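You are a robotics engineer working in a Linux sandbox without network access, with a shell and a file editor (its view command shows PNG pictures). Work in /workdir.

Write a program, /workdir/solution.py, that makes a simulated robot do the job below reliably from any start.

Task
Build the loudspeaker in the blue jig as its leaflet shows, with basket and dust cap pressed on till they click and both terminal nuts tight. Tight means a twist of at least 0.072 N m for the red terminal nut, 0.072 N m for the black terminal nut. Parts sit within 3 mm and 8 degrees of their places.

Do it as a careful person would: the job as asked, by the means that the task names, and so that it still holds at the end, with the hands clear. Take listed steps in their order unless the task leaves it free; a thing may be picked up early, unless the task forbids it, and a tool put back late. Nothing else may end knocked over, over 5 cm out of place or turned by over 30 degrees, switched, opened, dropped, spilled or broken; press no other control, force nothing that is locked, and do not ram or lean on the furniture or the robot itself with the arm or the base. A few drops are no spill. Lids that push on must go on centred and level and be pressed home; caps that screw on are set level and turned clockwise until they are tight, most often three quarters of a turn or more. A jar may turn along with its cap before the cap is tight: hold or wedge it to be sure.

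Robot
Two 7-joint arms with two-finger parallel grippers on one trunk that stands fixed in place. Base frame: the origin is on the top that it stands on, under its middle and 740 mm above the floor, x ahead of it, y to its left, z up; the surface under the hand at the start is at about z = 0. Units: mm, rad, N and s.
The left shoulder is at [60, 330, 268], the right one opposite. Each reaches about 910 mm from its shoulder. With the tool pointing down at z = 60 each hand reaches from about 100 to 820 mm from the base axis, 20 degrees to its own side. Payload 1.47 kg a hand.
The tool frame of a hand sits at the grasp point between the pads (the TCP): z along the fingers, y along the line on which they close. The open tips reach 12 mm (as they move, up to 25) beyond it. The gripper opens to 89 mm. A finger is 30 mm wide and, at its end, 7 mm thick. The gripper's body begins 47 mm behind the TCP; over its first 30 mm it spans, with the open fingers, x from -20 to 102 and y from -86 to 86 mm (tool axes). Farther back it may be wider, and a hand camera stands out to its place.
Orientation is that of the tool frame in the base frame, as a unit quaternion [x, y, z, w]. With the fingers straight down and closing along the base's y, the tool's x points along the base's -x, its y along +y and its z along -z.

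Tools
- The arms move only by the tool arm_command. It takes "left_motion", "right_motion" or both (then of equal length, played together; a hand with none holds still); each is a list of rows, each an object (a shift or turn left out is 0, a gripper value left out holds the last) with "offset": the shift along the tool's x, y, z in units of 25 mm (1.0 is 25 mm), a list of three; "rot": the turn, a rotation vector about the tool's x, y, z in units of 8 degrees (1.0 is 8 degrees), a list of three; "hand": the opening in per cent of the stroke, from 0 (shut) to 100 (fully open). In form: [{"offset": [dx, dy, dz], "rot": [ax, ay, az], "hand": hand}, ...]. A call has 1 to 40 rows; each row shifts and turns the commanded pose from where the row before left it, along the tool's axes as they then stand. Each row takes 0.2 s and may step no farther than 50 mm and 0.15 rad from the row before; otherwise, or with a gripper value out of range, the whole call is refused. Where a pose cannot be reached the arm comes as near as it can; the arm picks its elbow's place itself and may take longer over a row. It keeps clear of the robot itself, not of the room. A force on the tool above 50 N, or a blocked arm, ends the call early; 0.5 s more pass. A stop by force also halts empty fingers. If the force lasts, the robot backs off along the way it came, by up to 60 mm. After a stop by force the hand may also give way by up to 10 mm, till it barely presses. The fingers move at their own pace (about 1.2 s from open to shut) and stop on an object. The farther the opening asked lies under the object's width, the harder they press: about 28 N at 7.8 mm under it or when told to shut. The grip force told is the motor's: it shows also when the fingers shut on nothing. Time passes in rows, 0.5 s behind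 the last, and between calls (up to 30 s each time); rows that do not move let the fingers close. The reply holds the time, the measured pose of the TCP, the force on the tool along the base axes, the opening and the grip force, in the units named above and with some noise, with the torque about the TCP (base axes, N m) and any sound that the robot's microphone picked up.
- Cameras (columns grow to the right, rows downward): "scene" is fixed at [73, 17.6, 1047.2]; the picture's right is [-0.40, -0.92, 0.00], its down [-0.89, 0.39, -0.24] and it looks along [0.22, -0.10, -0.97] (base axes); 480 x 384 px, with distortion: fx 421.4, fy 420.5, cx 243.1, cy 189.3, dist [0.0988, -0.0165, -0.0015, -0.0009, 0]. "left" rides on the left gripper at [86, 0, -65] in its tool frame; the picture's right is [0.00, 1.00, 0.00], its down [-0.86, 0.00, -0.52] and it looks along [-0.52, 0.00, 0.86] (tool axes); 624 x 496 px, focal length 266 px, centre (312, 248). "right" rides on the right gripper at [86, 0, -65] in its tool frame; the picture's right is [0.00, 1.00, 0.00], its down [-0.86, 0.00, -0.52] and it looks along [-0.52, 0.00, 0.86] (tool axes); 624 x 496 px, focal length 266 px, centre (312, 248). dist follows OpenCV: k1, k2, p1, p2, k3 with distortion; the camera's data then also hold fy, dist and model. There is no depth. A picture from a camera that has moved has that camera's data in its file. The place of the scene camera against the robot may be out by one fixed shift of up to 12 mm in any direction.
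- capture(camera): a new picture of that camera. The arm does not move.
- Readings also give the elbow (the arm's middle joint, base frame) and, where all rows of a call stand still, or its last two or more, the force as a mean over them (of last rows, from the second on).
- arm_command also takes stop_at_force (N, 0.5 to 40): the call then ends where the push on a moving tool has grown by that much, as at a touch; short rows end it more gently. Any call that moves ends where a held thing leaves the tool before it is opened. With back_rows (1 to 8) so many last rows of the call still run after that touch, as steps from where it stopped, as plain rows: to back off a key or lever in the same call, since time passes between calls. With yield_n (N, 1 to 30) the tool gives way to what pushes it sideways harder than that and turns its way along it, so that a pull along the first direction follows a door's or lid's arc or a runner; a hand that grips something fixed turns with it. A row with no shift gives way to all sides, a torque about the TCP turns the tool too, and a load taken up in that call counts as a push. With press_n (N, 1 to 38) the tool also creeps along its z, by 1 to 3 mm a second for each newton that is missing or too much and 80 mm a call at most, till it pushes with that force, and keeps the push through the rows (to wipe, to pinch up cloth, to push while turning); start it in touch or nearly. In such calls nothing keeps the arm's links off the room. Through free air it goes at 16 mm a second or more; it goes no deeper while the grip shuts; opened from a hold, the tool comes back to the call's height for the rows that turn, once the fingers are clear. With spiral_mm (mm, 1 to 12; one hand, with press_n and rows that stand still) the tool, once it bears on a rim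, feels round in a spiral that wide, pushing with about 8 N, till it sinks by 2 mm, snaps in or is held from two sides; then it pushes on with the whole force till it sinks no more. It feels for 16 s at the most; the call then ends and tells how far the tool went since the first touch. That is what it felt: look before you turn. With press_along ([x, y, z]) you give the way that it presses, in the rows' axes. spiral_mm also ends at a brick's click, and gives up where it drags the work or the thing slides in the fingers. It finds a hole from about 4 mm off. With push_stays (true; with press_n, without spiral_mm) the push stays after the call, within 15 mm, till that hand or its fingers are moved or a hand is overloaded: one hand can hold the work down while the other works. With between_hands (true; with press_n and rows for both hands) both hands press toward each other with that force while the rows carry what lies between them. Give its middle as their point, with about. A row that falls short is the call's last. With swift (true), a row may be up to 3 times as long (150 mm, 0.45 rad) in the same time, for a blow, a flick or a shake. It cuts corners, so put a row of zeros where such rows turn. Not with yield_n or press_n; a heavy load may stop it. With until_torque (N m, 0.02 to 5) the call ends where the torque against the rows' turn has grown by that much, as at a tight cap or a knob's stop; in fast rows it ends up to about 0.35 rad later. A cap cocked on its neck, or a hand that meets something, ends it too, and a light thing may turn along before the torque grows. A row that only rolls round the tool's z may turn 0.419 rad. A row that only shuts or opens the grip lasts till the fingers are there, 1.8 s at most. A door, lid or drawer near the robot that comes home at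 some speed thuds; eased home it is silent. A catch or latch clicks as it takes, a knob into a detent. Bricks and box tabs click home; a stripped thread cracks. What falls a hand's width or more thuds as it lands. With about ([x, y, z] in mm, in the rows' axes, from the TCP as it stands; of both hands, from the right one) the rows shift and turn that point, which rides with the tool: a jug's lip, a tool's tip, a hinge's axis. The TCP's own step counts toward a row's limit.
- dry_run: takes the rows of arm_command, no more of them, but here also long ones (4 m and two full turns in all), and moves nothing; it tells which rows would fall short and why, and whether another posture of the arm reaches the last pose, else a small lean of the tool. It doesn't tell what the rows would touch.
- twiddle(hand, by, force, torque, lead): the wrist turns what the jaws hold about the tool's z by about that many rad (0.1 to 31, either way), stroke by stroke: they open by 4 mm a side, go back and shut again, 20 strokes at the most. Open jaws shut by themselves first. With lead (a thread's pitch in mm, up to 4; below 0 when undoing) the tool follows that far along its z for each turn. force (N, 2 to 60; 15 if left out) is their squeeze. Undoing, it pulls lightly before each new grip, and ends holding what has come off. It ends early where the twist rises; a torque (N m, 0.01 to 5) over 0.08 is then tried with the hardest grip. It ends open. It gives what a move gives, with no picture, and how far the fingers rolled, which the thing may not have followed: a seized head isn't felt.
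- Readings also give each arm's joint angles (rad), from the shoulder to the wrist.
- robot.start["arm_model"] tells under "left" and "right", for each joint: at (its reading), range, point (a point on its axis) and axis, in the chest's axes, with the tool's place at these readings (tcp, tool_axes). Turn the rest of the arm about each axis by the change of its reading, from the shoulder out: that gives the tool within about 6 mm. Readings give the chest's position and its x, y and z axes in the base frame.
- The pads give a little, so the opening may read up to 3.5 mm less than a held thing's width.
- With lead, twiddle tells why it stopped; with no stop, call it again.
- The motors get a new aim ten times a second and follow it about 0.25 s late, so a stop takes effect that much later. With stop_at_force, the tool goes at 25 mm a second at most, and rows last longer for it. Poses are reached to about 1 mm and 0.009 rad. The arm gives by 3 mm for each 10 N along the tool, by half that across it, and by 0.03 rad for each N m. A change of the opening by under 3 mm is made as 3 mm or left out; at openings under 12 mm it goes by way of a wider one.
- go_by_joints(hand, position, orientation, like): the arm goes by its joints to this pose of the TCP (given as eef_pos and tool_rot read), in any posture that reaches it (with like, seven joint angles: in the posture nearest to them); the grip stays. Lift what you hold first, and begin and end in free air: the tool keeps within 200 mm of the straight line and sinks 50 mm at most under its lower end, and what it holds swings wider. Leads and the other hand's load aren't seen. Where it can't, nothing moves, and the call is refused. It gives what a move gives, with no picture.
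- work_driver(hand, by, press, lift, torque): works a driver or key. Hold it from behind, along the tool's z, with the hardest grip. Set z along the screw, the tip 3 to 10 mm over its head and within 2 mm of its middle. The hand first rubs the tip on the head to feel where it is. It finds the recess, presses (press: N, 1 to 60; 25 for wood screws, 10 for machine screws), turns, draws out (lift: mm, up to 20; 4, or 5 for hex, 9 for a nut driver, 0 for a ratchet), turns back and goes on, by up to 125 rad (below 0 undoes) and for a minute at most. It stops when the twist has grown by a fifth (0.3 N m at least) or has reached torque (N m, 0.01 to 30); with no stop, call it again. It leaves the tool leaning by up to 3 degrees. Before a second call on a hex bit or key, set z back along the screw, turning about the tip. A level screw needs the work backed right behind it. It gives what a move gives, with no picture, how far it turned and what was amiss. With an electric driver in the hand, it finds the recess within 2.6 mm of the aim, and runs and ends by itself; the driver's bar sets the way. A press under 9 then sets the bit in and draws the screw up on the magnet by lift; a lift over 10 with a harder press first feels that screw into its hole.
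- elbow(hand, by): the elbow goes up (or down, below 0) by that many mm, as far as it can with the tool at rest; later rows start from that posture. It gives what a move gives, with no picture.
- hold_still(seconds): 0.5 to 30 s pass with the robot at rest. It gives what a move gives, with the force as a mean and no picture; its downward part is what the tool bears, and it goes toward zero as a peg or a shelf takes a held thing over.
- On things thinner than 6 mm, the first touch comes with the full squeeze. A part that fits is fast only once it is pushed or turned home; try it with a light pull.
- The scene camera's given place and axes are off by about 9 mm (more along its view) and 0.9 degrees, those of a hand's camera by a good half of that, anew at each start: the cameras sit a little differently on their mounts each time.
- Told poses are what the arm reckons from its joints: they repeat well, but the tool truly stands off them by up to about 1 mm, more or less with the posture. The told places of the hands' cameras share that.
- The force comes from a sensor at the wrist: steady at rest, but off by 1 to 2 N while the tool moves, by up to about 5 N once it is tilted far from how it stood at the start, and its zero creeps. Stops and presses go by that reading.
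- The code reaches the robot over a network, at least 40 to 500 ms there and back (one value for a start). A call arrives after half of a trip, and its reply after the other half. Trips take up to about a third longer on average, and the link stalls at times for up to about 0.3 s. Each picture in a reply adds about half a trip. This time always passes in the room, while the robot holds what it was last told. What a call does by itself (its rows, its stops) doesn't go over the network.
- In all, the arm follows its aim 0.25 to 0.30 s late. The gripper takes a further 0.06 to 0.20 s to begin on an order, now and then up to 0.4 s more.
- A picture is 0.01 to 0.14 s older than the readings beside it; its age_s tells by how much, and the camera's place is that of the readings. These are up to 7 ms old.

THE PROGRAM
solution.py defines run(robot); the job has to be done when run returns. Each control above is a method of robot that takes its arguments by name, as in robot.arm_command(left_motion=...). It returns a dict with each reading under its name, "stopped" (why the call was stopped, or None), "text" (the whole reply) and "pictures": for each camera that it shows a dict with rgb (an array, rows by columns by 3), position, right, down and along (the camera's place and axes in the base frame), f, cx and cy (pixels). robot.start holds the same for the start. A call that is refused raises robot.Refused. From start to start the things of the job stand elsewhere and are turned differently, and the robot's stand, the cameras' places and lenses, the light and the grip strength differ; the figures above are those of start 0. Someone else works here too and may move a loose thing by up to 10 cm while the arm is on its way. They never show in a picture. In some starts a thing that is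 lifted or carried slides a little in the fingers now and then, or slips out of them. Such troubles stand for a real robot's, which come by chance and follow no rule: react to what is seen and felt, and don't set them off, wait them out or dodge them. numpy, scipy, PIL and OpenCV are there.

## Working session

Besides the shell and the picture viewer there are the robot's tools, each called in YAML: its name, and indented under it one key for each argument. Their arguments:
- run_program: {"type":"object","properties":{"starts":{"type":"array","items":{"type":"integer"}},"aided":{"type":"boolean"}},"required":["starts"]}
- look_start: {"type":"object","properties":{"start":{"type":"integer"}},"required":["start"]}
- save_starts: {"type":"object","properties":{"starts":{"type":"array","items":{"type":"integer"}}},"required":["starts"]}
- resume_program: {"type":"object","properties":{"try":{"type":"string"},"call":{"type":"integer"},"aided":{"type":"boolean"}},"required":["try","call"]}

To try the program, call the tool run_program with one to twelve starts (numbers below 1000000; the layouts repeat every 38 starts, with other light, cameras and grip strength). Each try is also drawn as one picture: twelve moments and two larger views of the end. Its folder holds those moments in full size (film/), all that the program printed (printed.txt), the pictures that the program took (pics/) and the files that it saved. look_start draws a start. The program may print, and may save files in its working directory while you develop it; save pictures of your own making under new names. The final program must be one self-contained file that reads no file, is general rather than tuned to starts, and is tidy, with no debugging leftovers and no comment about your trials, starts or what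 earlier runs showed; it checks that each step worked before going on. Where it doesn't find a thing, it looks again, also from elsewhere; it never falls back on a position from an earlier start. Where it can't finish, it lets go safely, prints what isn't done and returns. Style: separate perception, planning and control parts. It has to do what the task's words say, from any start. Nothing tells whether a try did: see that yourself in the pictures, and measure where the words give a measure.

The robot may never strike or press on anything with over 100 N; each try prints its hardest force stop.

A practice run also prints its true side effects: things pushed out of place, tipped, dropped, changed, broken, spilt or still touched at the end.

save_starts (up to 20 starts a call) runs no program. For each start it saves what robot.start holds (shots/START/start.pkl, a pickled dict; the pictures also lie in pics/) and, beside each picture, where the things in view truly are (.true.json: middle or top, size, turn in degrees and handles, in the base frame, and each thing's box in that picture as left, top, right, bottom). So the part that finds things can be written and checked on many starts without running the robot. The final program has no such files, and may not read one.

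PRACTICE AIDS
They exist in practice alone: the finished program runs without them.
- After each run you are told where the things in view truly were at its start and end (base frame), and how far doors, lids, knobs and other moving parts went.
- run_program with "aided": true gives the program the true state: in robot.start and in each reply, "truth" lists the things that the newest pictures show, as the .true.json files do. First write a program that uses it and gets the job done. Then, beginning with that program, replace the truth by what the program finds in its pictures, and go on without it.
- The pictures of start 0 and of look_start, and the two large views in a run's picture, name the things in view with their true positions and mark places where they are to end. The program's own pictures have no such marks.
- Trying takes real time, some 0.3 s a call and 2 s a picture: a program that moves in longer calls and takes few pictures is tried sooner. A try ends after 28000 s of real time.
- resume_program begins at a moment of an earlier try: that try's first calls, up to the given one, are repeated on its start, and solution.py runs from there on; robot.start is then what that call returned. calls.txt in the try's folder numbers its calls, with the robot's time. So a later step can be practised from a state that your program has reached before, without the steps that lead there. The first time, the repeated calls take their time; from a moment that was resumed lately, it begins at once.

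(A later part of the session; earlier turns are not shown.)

View /workdir/v/sc0.jpg

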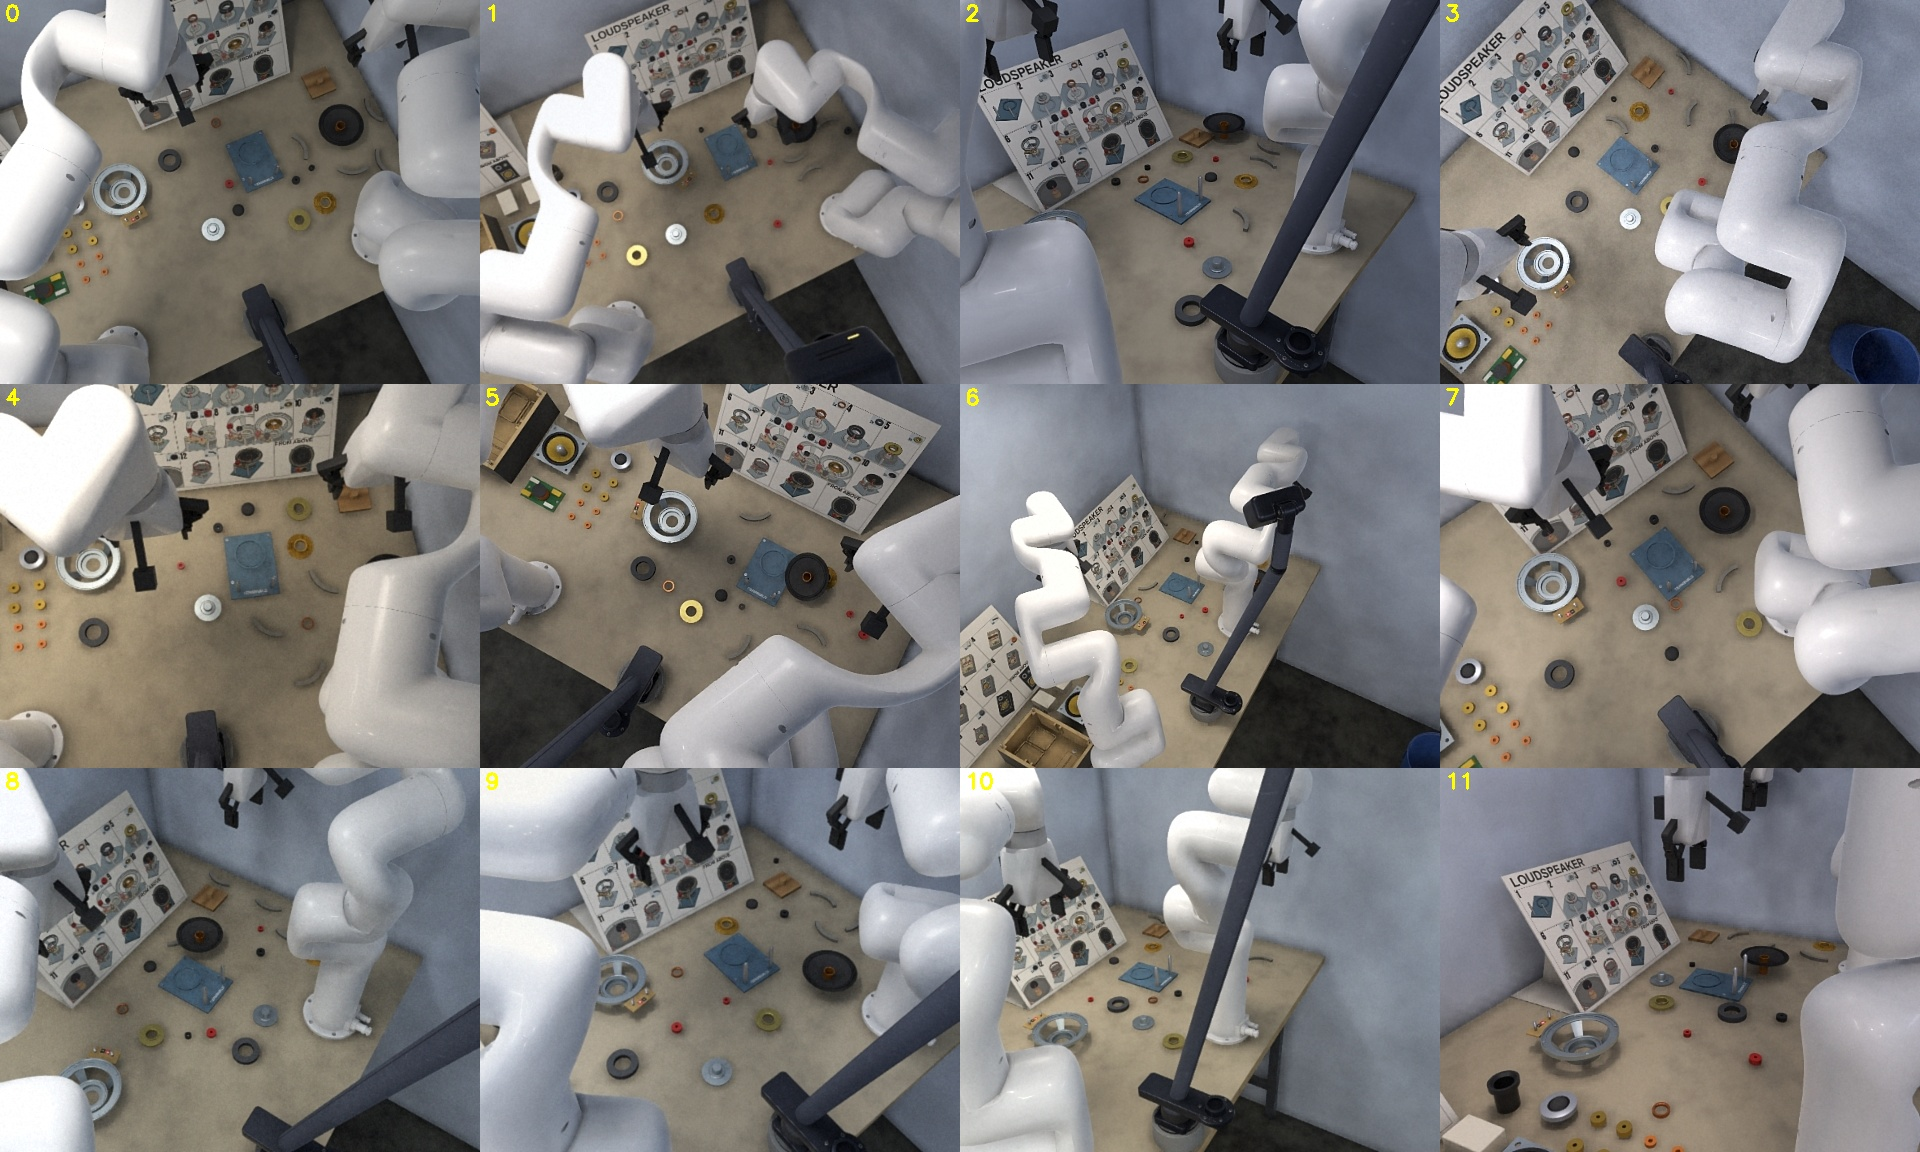

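View /workdir/v/sc1.jpg

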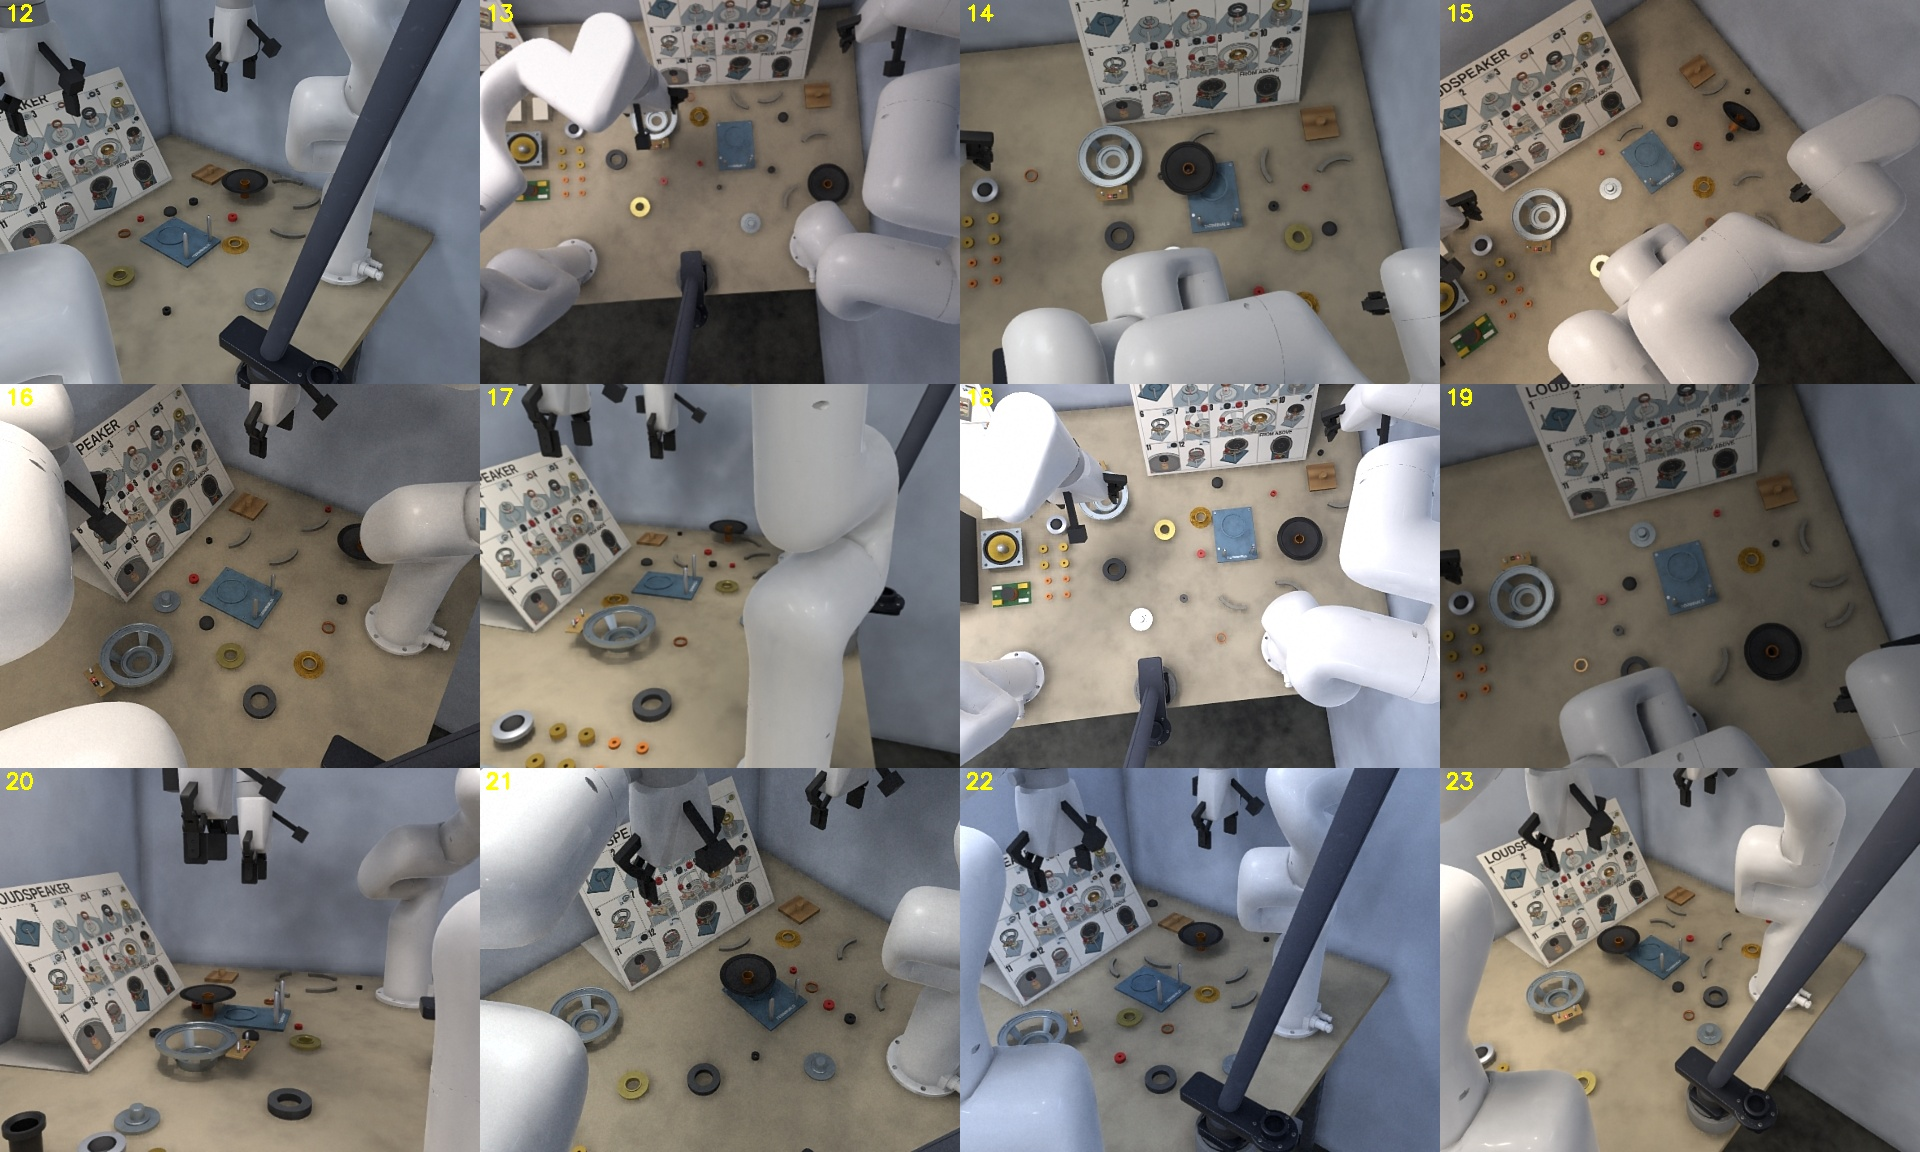

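View /workdir/v/sc2.jpg

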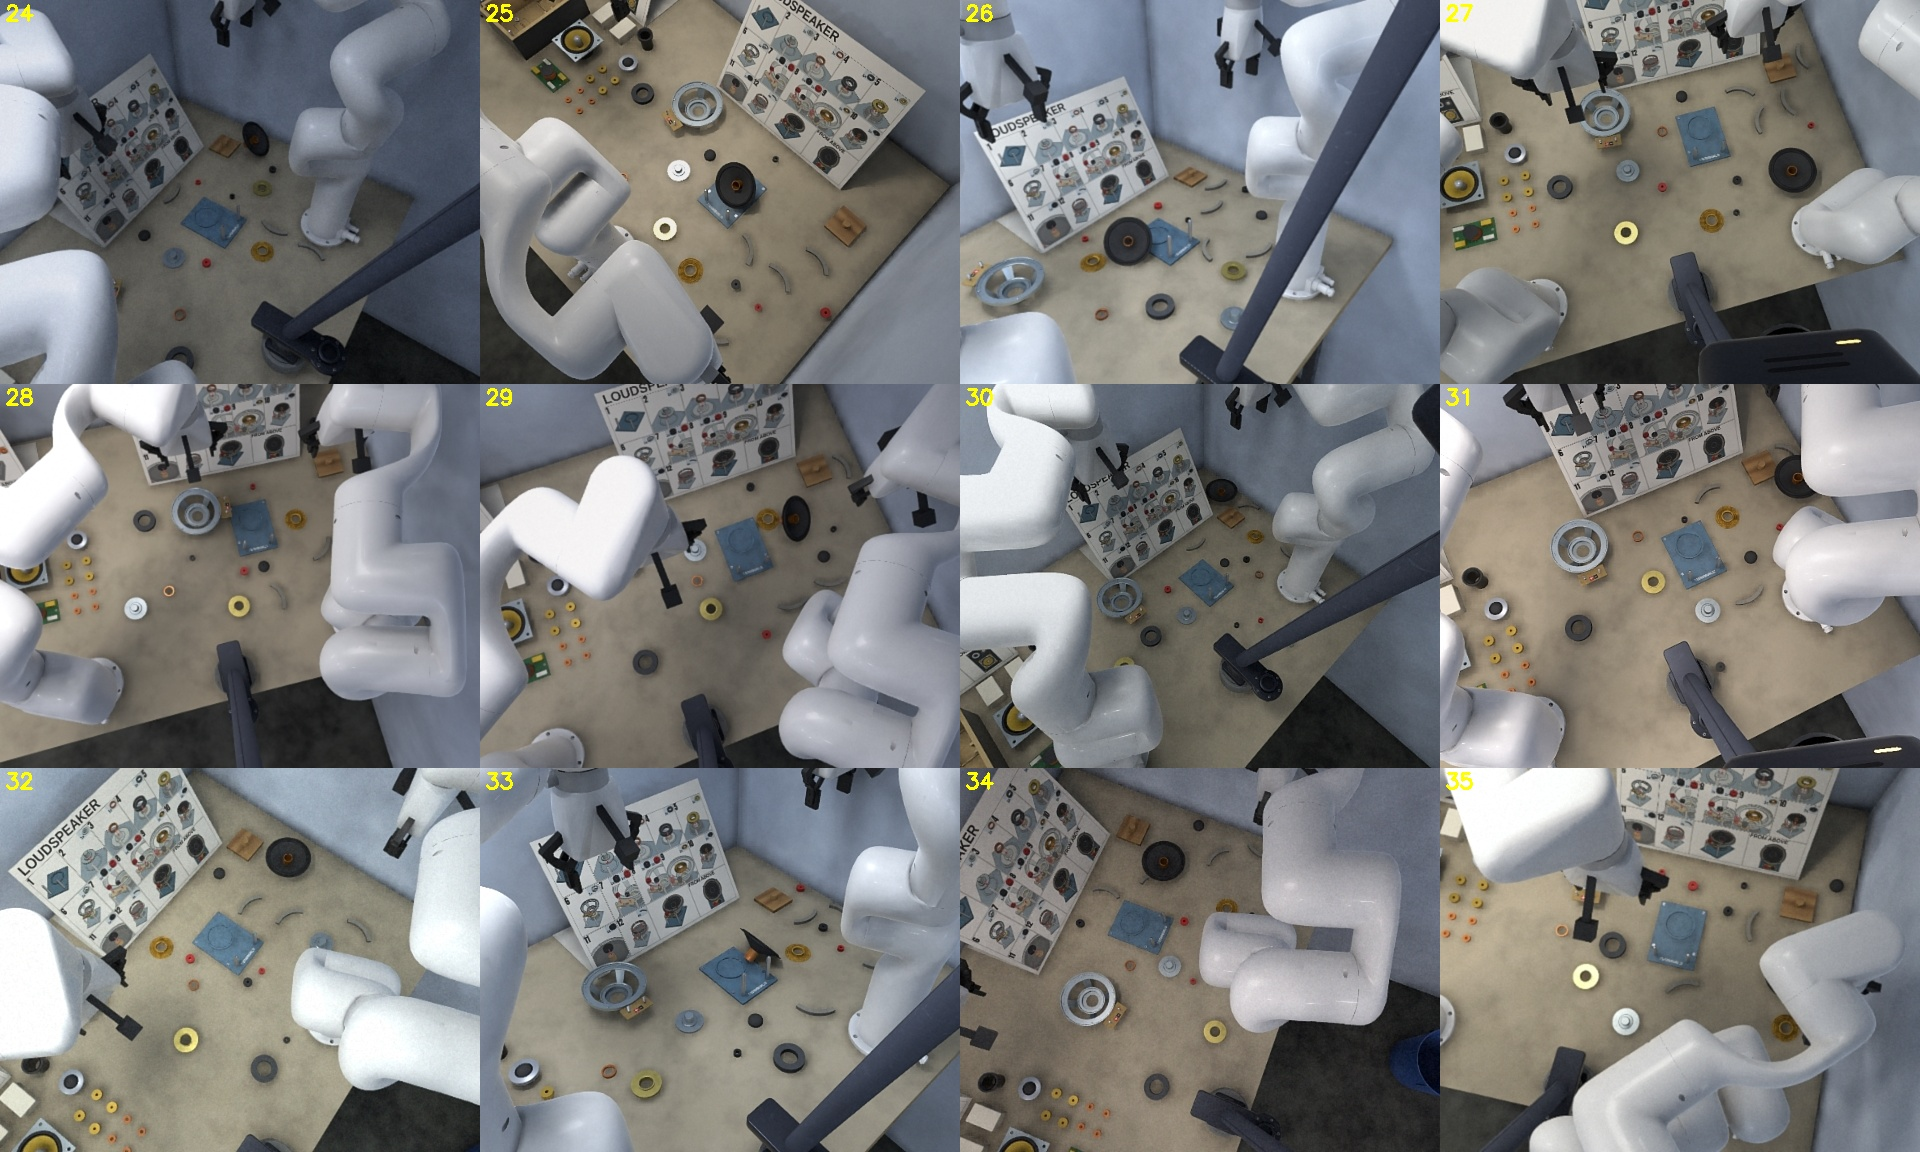

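```bash
cd /workdir; python3 - <<'E'
import json,pickle,numpy as np,cv2
from collections import Counter,defaultdict
S=defaultdict(Counter)
for i in range(38):
    d=json.load(open(f'shots/{i}/pics/000_scene.true.json'))
    for t in d['things']:
        S[t['name']][(tuple(t['size']),t['tilt'],tuple(t['foot_top_z']),tuple(k for k in t if k not in('name','centre','size','yaw','tilt','foot_top_z','box')))]+=1
        if t['name'] in('speaker cone','loudspeaker leaflet'): print(i,t)
for k,v in S.items(): print(k,dict(v))
E
```

```text
0 {'name': 'speaker cone', 'centre': [349.0, -366.0, 24.0], 'size': [112.0, 112.0, 48.0], 'yaw': 25.0, 'tilt': 0, 'foot_top_z': [0.0, 48.0], 'box': [318, 103, 364, 146]}
1 {'name': 'speaker cone', 'centre': [341.0, -330.0, 24.0], 'size': [112.0, 112.0, 48.0], 'yaw': -141.0, 'tilt': 0, 'foot_top_z': [0.0, 48.0], 'box': [297, 113, 337, 143]}
2 {'name': 'speaker cone', 'centre': [439.0, -534.0, 24.0], 'size': [112.0, 112.0, 48.0], 'yaw': 0.0, 'tilt': 0, 'foot_top_z': [0.0, 48.0], 'box': [243, 112, 285, 139]}
3 {'name': 'speaker cone', 'centre': [166.0, -551.0, 24.0], 'size': [112.0, 112.0, 48.0], 'yaw': -38.0, 'tilt': 0, 'foot_top_z': [0.0, 48.0], 'box': [273, 123, 308, 164]}
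4 {'name': 'speaker cone', 'centre': [282.0, -406.0, 24.0], 'size': [112.0, 112.0, 48.0], 'yaw': 176.0, 'tilt': 0, 'foot_top_z': [0.0, 48.0], 'box': [366, 170, 401, 180]}
5 {'name': 'speaker cone', 'centre': [391.0, -226.0, 25.0], 'size': [112.0, 112.0, 48.0], 'yaw': -67.0, 'tilt': 39, 'foot_top_z': [-34.0, 85.0], 'box': [305, 168, 349, 217]}
5 {'name': 'loudspeaker leaflet', 'centre': [641.0, -74.0, 133.0], 'size': [420.0, 193.0, 265.0], 'yaw': -89.0, 'tilt': 0, 'foot_top_z': [0.0, 265.0], 'box': [233, -11, 463, 151]}
6 {'name': 'speaker cone', 'centre': [71.0, -515.0, 24.0], 'size': [112.0, 112.0, 48.0], 'yaw': -55.0, 'tilt': 0, 'foot_top_z': [0.0, 48.0], 'box': [293, 185, 305, 208]}
7 {'name': 'speaker cone', 'centre': [314.0, -352.0, 24.0], 'size': [112.0, 112.0, 48.0], 'yaw': 79.0, 'tilt': 0, 'foot_top_z': [0.0, 48.0], 'box': [259, 103, 311, 150]}
7 {'name': 'loudspeaker leaflet', 'centre': [589.0, -185.0, 133.0], 'size': [420.0, 193.0, 265.0], 'yaw': -90.0, 'tilt': 0, 'foot_top_z': [0.0, 265.0], 'box': [49, -11, 247, 172]}
8 {'name': 'speaker cone', 'centre': [418.0, -335.0, 24.0], 'size': [112.0, 112.0, 48.0], 'yaw': 116.0, 'tilt': 0, 'foot_top_z': [0.0, 48.0], 'box': [176, 149, 223, 184]}
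9 {'name': 'speaker cone', 'centre': [202.0, -287.0, 24.0], 'size': [112.0, 112.0, 48.0], 'yaw': 71.0, 'tilt': 0, 'foot_top_z': [0.0, 48.0], 'box': [322, 182, 377, 224]}
10 {'name': 'speaker cone', 'centre': [328.0, -693.0, 33.0], 'size': [112.0, 112.0, 48.0], 'yaw': 118.0, 'tilt': 0, 'foot_top_z': [9.0, 57.0]}
11 {'name': 'speaker cone', 'centre': [281.0, -238.0, 24.0], 'size': [112.0, 112.0, 48.0], 'yaw': 76.0, 'tilt': 0, 'foot_top_z': [0.0, 48.0], 'box': [300, 178, 349, 207]}
11 {'name': 'loudspeaker leaflet', 'centre': [639.0, -111.0, 133.0], 'size': [420.0, 193.0, 265.0], 'yaw': -92.0, 'tilt': 0, 'foot_top_z': [0.0, 265.0], 'box': [60, 71, 241, 247]}
12 {'name': 'speaker cone', 'centre': [360.0, -408.0, 24.0], 'size': [112.0, 112.0, 48.0], 'yaw': 86.0, 'tilt': 0, 'foot_top_z': [0.0, 48.0], 'box': [221, 169, 268, 199]}
12 {'name': 'loudspeaker leaflet', 'centre': [649.0, -143.0, 133.0], 'size': [420.0, 193.0, 265.0], 'yaw': -90.0, 'tilt': 0, 'foot_top_z': [0.0, 265.0], 'box': [-7, 64, 172, 255]}
13 {'name': 'speaker cone', 'centre': [229.0, -378.0, 24.0], 'size': [112.0, 112.0, 48.0], 'yaw': 85.0, 'tilt': 0, 'foot_top_z': [0.0, 48.0], 'box': [328, 163, 370, 203]}
14 {'name': 'speaker cone', 'centre': [365.0, -342.0, 30.0], 'size': [112.0, 112.0, 48.0], 'yaw': 111.0, 'tilt': 0, 'foot_top_z': [6.0, 54.0], 'box': [200, 141, 257, 195]}
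15 {'name': 'speaker cone', 'centre': [308.0, -670.0, 25.0], 'size': [112.0, 112.0, 48.0], 'yaw': -149.0, 'tilt': 44, 'foot_top_z': [-45.0, 95.0], 'box': [282, 101, 320, 132]}
16 {'name': 'speaker cone', 'centre': [197.0, -473.0, 24.0], 'size': [112.0, 112.0, 48.0], 'yaw': -142.0, 'tilt': 0, 'foot_top_z': [0.0, 48.0], 'box': [337, 139, 373, 177]}
17 {'name': 'speaker cone', 'centre': [278.0, -434.0, 24.0], 'size': [112.0, 112.0, 48.0], 'yaw': -105.0, 'tilt': 0, 'foot_top_z': [0.0, 48.0], 'box': [229, 136, 268, 158]}
18 {'name': 'speaker cone', 'centre': [324.0, -391.0, 24.0], 'size': [112.0, 112.0, 48.0], 'yaw': 167.0, 'tilt': 0, 'foot_top_z': [0.0, 48.0], 'box': [317, 133, 363, 176]}
19 {'name': 'speaker cone', 'centre': [162.0, -557.0, 24.0], 'size': [112.0, 112.0, 48.0], 'yaw': -118.0, 'tilt': 0, 'foot_top_z': [0.0, 48.0], 'box': [304, 239, 362, 297]}
20 {'name': 'speaker cone', 'centre': [451.0, -137.0, 24.0], 'size': [112.0, 112.0, 48.0], 'yaw': 26.0, 'tilt': 0, 'foot_top_z': [0.0, 48.0], 'box': [179, 216, 236, 248]}
21 {'name': 'speaker cone', 'centre': [395.0, -222.0, 30.0], 'size': [112.0, 112.0, 48.0], 'yaw': -90.0, 'tilt': 0, 'foot_top_z': [6.0, 54.0], 'box': [240, 185, 297, 228]}
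21 {'name': 'loudspeaker leaflet', 'centre': [648.0, -252.0, 133.0], 'size': [420.0, 193.0, 265.0], 'yaw': -90.0, 'tilt': 0, 'foot_top_z': [0.0, 265.0], 'box': [98, 6, 296, 225]}
22 {'name': 'speaker cone', 'centre': [366.0, -426.0, 24.0], 'size': [112.0, 112.0, 48.0], 'yaw': -160.0, 'tilt': 0, 'foot_top_z': [0.0, 48.0], 'box': [218, 154, 263, 183]}
22 {'name': 'loudspeaker leaflet', 'centre': [639.0, -235.0, 133.0], 'size': [420.0, 193.0, 265.0], 'yaw': -90.0, 'tilt': 0, 'foot_top_z': [0.0, 265.0], 'box': [18, 47, 193, 240]}
23 {'name': 'speaker cone', 'centre': [451.0, -188.0, 24.0], 'size': [112.0, 112.0, 48.0], 'yaw': -169.0, 'tilt': 0, 'foot_top_z': [0.0, 48.0], 'box': [157, 157, 201, 186]}
23 {'name': 'loudspeaker leaflet', 'centre': [639.0, -235.0, 133.0], 'size': [420.0, 193.0, 265.0], 'yaw': -90.0, 'tilt': 0, 'foot_top_z': [0.0, 265.0], 'box': [35, 26, 220, 201]}
24 {'name': 'speaker cone', 'centre': [372.0, -473.0, 25.0], 'size': [112.0, 112.0, 48.0], 'yaw': -65.0, 'tilt': 44, 'foot_top_z': [-38.0, 88.0], 'box': [242, 121, 270, 156]}
24 {'name': 'loudspeaker leaflet', 'centre': [589.0, -185.0, 133.0], 'size': [420.0, 193.0, 265.0], 'yaw': -90.0, 'tilt': 0, 'foot_top_z': [0.0, 265.0], 'box': [46, 51, 204, 249]}
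25 {'name': 'speaker cone', 'centre': [384.0, -436.0, 31.0], 'size': [112.0, 112.0, 48.0], 'yaw': -23.0, 'tilt': 44, 'foot_top_z': [-32.0, 94.0], 'box': [235, 162, 276, 209]}
26 {'name': 'speaker cone', 'centre': [401.0, -164.0, 25.0], 'size': [112.0, 112.0, 48.0], 'yaw': 54.0, 'tilt': 45, 'foot_top_z': [-45.0, 94.0], 'box': [143, 217, 193, 267]}
27 {'name': 'speaker cone', 'centre': [205.0, -308.0, 24.0], 'size': [112.0, 112.0, 48.0], 'yaw': 139.0, 'tilt': 0, 'foot_top_z': [0.0, 48.0], 'box': [328, 148, 377, 193]}
28 {'name': 'speaker cone', 'centre': [254.0, -382.0, 24.0], 'size': [112.0, 112.0, 48.0], 'yaw': -35.0, 'tilt': 0, 'foot_top_z': [0.0, 48.0]}
29 {'name': 'speaker cone', 'centre': [386.0, -367.0, 25.0], 'size': [112.0, 112.0, 48.0], 'yaw': -80.0, 'tilt': 45, 'foot_top_z': [-47.0, 97.0], 'box': [300, 111, 331, 158]}
30 {'name': 'speaker cone', 'centre': [478.0, -420.0, 24.0], 'size': [112.0, 112.0, 48.0], 'yaw': -83.0, 'tilt': 0, 'foot_top_z': [0.0, 48.0], 'box': [245, 95, 278, 118]}
30 {'name': 'loudspeaker leaflet', 'centre': [539.0, -135.0, 133.0], 'size': [420.0, 193.0, 265.0], 'yaw': -90.0, 'tilt': 0, 'foot_top_z': [0.0, 265.0], 'box': [104, 42, 253, 202]}
31 {'name': 'speaker cone', 'centre': [314.0, -432.0, 24.0], 'size': [112.0, 112.0, 48.0], 'yaw': 73.0, 'tilt': 0, 'foot_top_z': [0.0, 48.0], 'box': [334, 70, 377, 114]}
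31 {'name': 'loudspeaker leaflet', 'centre': [546.0, -152.0, 133.0], 'size': [420.0, 193.0, 265.0], 'yaw': -91.0, 'tilt': 0, 'foot_top_z': [0.0, 265.0], 'box': [85, -10, 303, 134]}
32 {'name': 'speaker cone', 'centre': [365.0, -588.0, 33.0], 'size': [112.0, 112.0, 48.0], 'yaw': 98.0, 'tilt': 0, 'foot_top_z': [9.0, 57.0], 'box': [266, 69, 311, 110]}
33 {'name': 'speaker cone', 'centre': [370.0, -293.0, 30.0], 'size': [112.0, 112.0, 48.0], 'yaw': -11.0, 'tilt': 50, 'foot_top_z': [-36.0, 96.0], 'box': [260, 160, 301, 194]}
34 {'name': 'speaker cone', 'centre': [368.0, -510.0, 24.0], 'size': [112.0, 112.0, 48.0], 'yaw': -36.0, 'tilt': 0, 'foot_top_z': [0.0, 48.0], 'box': [182, 73, 225, 113]}
35 {'name': 'speaker cone', 'centre': [324.0, -387.0, 24.0], 'size': [112.0, 112.0, 48.0], 'yaw': -91.0, 'tilt': 0, 'foot_top_z': [0.0, 48.0], 'box': [325, 210, 337, 227]}
36 {'name': 'speaker cone', 'centre': [252.0, -474.0, 33.0], 'size': [112.0, 112.0, 48.0], 'yaw': 118.0, 'tilt': 0, 'foot_top_z': [9.0, 57.0], 'box': [306, 158, 345, 189]}
37 {'name': 'speaker cone', 'centre': [359.0, -427.0, 24.0], 'size': [112.0, 112.0, 48.0], 'yaw': -173.0, 'tilt': 0, 'foot_top_z': [0.0, 48.0], 'box': [370, 89, 419, 134]}
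pole plate {((56.0, 56.0, 22.0), 0, (0.0, 22.0), ()): 37}
copper ring {((26.0, 26.0, 6.0), 0, (0.0, 6.0), ()): 37}
ring magnet {((58.0, 58.0, 12.0), 0, (0.0, 12.0), ()): 37}
top plate {((54.0, 54.0, 11.0), 0, (0.0, 11.0), ()): 37}
black terminal collar {((15.0, 15.0, 8.0), 0, (0.0, 8.0), ()): 38}
yellow spider {((58.0, 58.0, 8.0), 0, (0.0, 8.0), ()): 38}
speaker cone {((112.0, 112.0, 48.0), 0, (0.0, 48.0), ()): 26, ((112.0, 112.0, 48.0), 39, (-34.0, 85.0), ()): 1, ((112.0, 112.0, 48.0), 0, (9.0, 57.0), ()): 3, ((112.0, 112.0, 48.0), 0, (6.0, 54.0), ()): 2, ((112.0, 112.0, 48.0), 44, (-45.0, 95.0), ()): 1, ((112.0, 112.0, 48.0), 44, (-38.0, 88.0), ()): 1, ((112.0, 112.0, 48.0), 44, (-32.0, 94.0), ()): 1, ((112.0, 112.0, 48.0), 45, (-45.0, 94.0), ()): 1, ((112.0, 112.0, 48.0), 45, (-47.0, 97.0), ()): 1, ((112.0, 112.0, 48.0), 50, (-36.0, 96.0), ()): 1}
gasket segment {((78.0, 22.0, 9.0), 0, (0.0, 9.0), ()): 141}
speaker basket {((128.0, 154.0, 57.0), 0, (0.0, 57.0), ()): 38}
red terminal nut {((21.0, 21.0, 12.0), 0, (0.0, 12.0), ()): 37}
black terminal nut {((21.0, 21.0, 12.0), 0, (0.0, 12.0), ()): 36}
dust cap {((30.0, 30.0, 14.0), 0, (0.0, 14.0), ()): 37}
cone stand {((70.0, 70.0, 24.0), 0, (0.0, 24.0), ()): 11}
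red terminal collar {((15.0, 15.0, 8.0), 0, (0.0, 8.0), ()): 34}
brass thumb nut {((21.0, 21.0, 12.0), 0, (0.0, 12.0), ()): 1}
loudspeaker leaflet {((420.0, 193.0, 265.0), 0, (0.0, 265.0), ()): 10}
dome tweeter {((50.0, 50.0, 27.0), 0, (0.0, 27.0), ()): 1}
```

```bash
cd /workdir; mkdir -p dev; cat > dev/xlib.py <<'E'
import numpy as np, pickle, time
from scipy.spatial.transform import Rotation as Rot
DOWN=np.diag([-1.,1,-1])
def Rz(a): return Rot.from_euler('z',a,degrees=True).as_matrix()
def Ry(a): return Rot.from_euler('y',a,degrees=True).as_matrix()
def Rx(a): return Rot.from_euler('x',a,degrees=True).as_matrix()
class X:
    def __init__(s,robot):
        s.r=robot; s.last=robot.start; s.shots=[]
    def pose(s,h):
        return np.array(s.last[h+'_eef_pos'],float),Rot.from_quat(s.last[h+'_tool_rot']).as_matrix()
    def rows(s,h,p,R,step=45,rstep=0.14,hand=None):
        p0,R0=s.pose(h); p=np.array(p,float)
        rv=Rot.from_matrix(R0.T@R).as_rotvec()
        n=int(max(1,np.ceil(np.linalg.norm(p-p0)/step),np.ceil(np.linalg.norm(rv)/rstep)))
        rows=[];Rc=R0
        for i in range(n):
            r={'offset':list(map(float,Rc.T@(p-p0)/n/25)),'rot':list(map(float,np.degrees(rv)/n/8))}
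            if hand is not None: r['hand']=hand
            rows.append(r); Rc=Rc@Rot.from_rotvec(rv/n).as_matrix()
        return rows
    def cmd(s,h,rows,show=False,**k):
        for i in range(0,len(rows),40):
            s.last=s.r.arm_command(**{h+'_motion':rows[i:i+40]},**k)
            if show: print(s.last['text'])
            elif s.last['stopped']: print('STOP',s.last['stopped'])
        return s.last
    def move(s,h,p,R,step=45,hand=None,show=False,**k):
        return s.cmd(h,s.rows(h,p,R,step,hand=hand),show,**k)
    def shot(s,h,tag=''):
        r=s.r.capture(camera=h); pic=dict(r['pictures'][h]); pic['tag']=tag
        if h!='scene': pic['tcp'],pic['R']=s.pose(h)
        pic['truth']=r.get('truth'); pic['cam']=h
        s.shots.append(pic); return r
    def save(s,name='shots.pkl'):
        pickle.dump(s.shots,open(name,'wb'))
    def look(s,h,target,dist,R,v=170,tag='',hand=None):
        # put the camera so that target is at image row v, at distance dist
        al=np.array([-0.5177,0,0.8555]);dn=np.array([-0.8555,0,-0.5177])
        d=al+dn*(v-248)/266.4; d/=np.linalg.norm(d)
        cam=np.array(target)-R@d*dist
        p=cam-R@np.array([86,0,-65.])
        s.move(h,p,R,hand=hand); print(tag,p.round(1),s.last[h+'_eef_pos']); return s.shot(h,tag)
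E
cat > dev/e1.py <<'E'
def run(robot):
    x=X(robot)
    print([a for a in dir(robot) if not a.startswith('_')])
    print(robot.start.get('truth'))
    t=time.time()
    r=x.move('left',[400,250,300],DOWN,show=True); print(r.keys(), r['pictures'].keys(), time.time()-t)
    t=time.time()
    r=x.shot('left'); print(r['text'],r.keys(),time.time()-t)
    print(r.get('truth'))
    r=robot.dry_run(right_motion=[{'offset':[-30,0,0]}]); print(r)
    r=robot.dry_run(right_motion=[{'rot':[0,0,20]},{'rot':[0,0,-40]}]); print(r)
    x.move('right',[400,-200,300],DOWN)
    R=Ry(-35)@DOWN
    # leaflet plane: bottom x=543, top x=735,z=265
    for u in (0.15,0.42,0.7):
        for y in ((-20,-100,-180,-260) if u!=0.42 else (-260,-180,-100,-20)):
            x.look('right',[543+u*193,y,u*265],175,R,v=170,tag=f'leaf{u}_{y}')
    x.move('right',[400,-200,300],DOWN)
    x.shot('scene')
    x.save()
E
cat dev/xlib.py dev/e1.py > solution.py
python3 - <<'E'
import pickle,numpy as np
s=pickle.load(open('/workdir/shots/0/start.pkl','rb'))
p=s['pictures']['left']
for uv in [(88,219),(375,220),(191,87),(160,131),(243,131)]:
    d=p['along']+p['right']*(uv[0]-p['cx'])/p['f']+p['down']*(uv[1]-p['cy'])/p['f']
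    print(p['position']-d*p['position'][2]/d[2])
E
```

```text
[ 546.73734702 -343.52398266    0.        ]
[548.73232867  89.75048548   0.        ]
[ 376.4773151 -147.7179904    0.       ]
[ 424.26309217 -198.4305981     0.        ]
[424.37727618 -92.93997297   0.        ]
```

```bash
cd /workdir; sed -i 's/(-20,-100,-180,-260) if u!=0.42 else (-260,-180,-100,-20)/(30,-50,-130,-210,-290) if u!=0.42 else (-290,-210,-130,-50,30)/; s/,175,R,v=170/,150,R,v=180/' dev/e1.py; cat dev/xlib.py dev/e1.py > solution.py
```

```text
(no output)
```

run_program:
  starts: [0]
  aided: true

```text
start 0: the program ran to its end; ended at 26 s after 37 calls; force stops 0; side effects: none; picture: runs/004_start0/film.png
truly, at the start (base frame, mm): pole plate middle [240.0, 29.0, 11.0], turned 51.0 degrees; copper ring middle [498.0, -86.0, 3.0], turned 72.0 degrees; ring magnet middle [448.0, 63.0, 6.0], turned -177.0 degrees; top plate middle [176.0, -175.0, 6.0], turned 107.0 degrees; black terminal collar middle [285.0, -262.0, 4.0], turned 87.0 degrees; yellow spider middle [190.0, -253.0, 4.0], turned 1.0 degrees; speaker cone middle [349.0, -366.0, 24.0], turned 25.0 degrees; gasket segment middle [363.0, -472.0, 5.0], turned 7.0 degrees; gasket segment middle [237.0, -354.0, 5.0], turned 70.0 degrees; gasket segment middle [227.0, -429.0, 5.0], turned -1.0 degrees; gasket segment middle [348.0, -262.0, 5.0], turned -176.0 degrees; speaker basket middle [402.0, 196.0, 29.0], turned -84.0 degrees; red terminal nut middle [330.0, -52.0, 6.0], turned 47.0 degrees; black terminal nut middle [271.0, -211.0, 6.0], turned -49.0 degrees; dust cap middle [260.0, -47.0, 7.0], turned -137.0 degrees; cone stand middle [490.0, -380.0, 12.0], turned -90.0 degrees
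truly, at the end (base frame, mm): pole plate middle [240.0, 29.0, 11.0], turned 51.0 degrees; copper ring middle [498.0, -86.0, 3.0], turned 72.0 degrees; ring magnet middle [448.0, 63.0, 6.0], turned -177.0 degrees; top plate middle [176.0, -175.0, 6.0], turned 107.0 degrees; black terminal collar middle [285.0, -262.0, 4.0], turned 87.0 degrees; yellow spider middle [190.0, -253.0, 4.0], turned 1.0 degrees; speaker cone middle [349.0, -366.0, 24.0], turned 25.0 degrees; gasket segment middle [363.0, -472.0, 5.0], turned 7.0 degrees; gasket segment middle [237.0, -354.0, 5.0], turned 70.0 degrees; gasket segment middle [227.0, -429.0, 5.0], turned -1.0 degrees; gasket segment middle [348.0, -262.0, 5.0], turned -176.0 degrees; speaker basket middle [402.0, 196.0, 29.0], turned -84.0 degrees; red terminal nut middle [330.0, -52.0, 6.0], turned 47.0 degrees; black terminal nut middle [271.0, -211.0, 6.0], turned -49.0 degrees; dust cap middle [260.0, -47.0, 7.0], turned -137.0 degrees; dome tweeter middle [430.0, 315.0, 14.0], turned -90.0 degrees
: [285.0, -262.0, 4.0], 'size': [15.0, 15.0, 8.0], 'yaw': 87.0, 'tilt': 0, 'foot_top_z': [0.0, 8.0]}, {'name': 'yellow spider', 'centre': [190.0, -253.0, 4.0], 'size': [58.0, 58.0, 8.0], 'yaw': 1.0, 'tilt': 0, 'foot_top_z': [0.0, 8.0]}, {'name': 'speaker cone', 'centre': [349.0, -366.0, 24.0], 'size': [112.0, 112.0, 48.0], 'yaw': 25.0, 'tilt': 0, 'foot_top_z': [0.0, 48.0]}, {'name': 'gasket segment', 'centre': [363.0, -472.0, 5.0], 'size': [78.0, 22.0, 9.0], 'yaw': 7.0, 'tilt': 0, 'foot_top_z': [0.0, 9.0]}, {'name': 'gasket segment', 'centre': [237.0, -354.0, 5.0], 'size': [78.0, 22.0, 9.0], 'yaw': 70.0, 'tilt': 0, 'foot_top_z': [0.0, 9.0]}, {'name': 'gasket segment', 'centre': [227.0, -429.0, 5.0], 'size': [78.0, 22.0, 9.0],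 'yaw': -1.0, 'tilt': 0, 'foot_top_z': [0.0, 9.0]}, {'name': 'gasket segment', 'centre': [348.0, -262.0, 5.0], 'size': [78.0, 22.0, 9.0], 'yaw': -176.0, 'tilt': 0, 'foot_top_z': [0.0, 9.0]}, {'name': 'speaker basket', 'centre': [402.0, 196.0, 29.0], 'size': [128.0, 154.0, 57.0], 'yaw': -84.0, 'tilt': 0, 'foot_top_z': [0.0, 57.0]}, {'name': 'red terminal nut', 'centre': [330.0, -52.0, 6.0], 'size': [21.0, 21.0, 12.0], 'yaw': 47.0, 'tilt': 0, 'foot_top_z': [0.0, 12.0]}, {'name': 'black terminal nut', 'centre': [271.0, -211.0, 6.0], 'size': [21.0, 21.0, 12.0], 'yaw': -49.0, 'tilt': 0, 'foot_top_z': [0.0, 12.0]}, {'name': 'dust cap', 'centre': [260.0, -47.0, 7.0], 'size': [30.0, 30.0, 14.0], 'yaw': -137.0, 'tilt': 0, 'foot_top_z': [0.0, 14.0]}, {'name': 'cone stand', 'centre': [490.0, -380.0, 12.0], 'size': [70.0, 70.0, 24.0], 'yaw': -90.0, 'tilt': 0, 'foot_top_z': [0.0, 24.0]}], 'pictures': {}}
leaf0.15_30 [561.7  30.  128.5] [529.1, -17.2, 164.9]
leaf0.15_-50 [561.7 -50.  128.5] [561.6, -50.8, 129.1]
leaf0.15_-130 [ 561.7 -130.   128.5] [561.3, -129.8, 127.8]
leaf0.15_-210 [ 561.7 -210.   128.5] [561.1, -209.2, 128.6]
leaf0.15_-290 [ 561.7 -290.   128.5] [561.8, -290.5, 128.9]
leaf0.42_-290 [ 613.8 -290.   200. ] [613.7, -290.0, 200.3]
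leaf0.42_-210 [ 613.8 -210.   200. ] [613.7, -209.6, 200.2]
leaf0.42_-130 [ 613.8 -130.   200. ] [613.2, -129.7, 200.4]
leaf0.42_-50 [613.8 -50.  200. ] [614.1, -50.8, 200.1]
leaf0.42_30 [613.8  30.  200. ] [614.5, 14.0, 201.0]
leaf0.7_30 [667.9  30.  274.2] [618.9, 16.2, 207.8]
leaf0.7_-50 [667.9 -50.  274.2] [668.2, -48.7, 274.3]
leaf0.7_-130 [ 667.9 -130.   274.2] [667.9, -131.6, 273.5]
leaf0.7_-210 [ 667.9 -210.   274.2] [666.5, -209.3, 274.4]
leaf0.7_-290 [ 667.9 -290.   274.2] [667.6, -289.7, 274.6]
```

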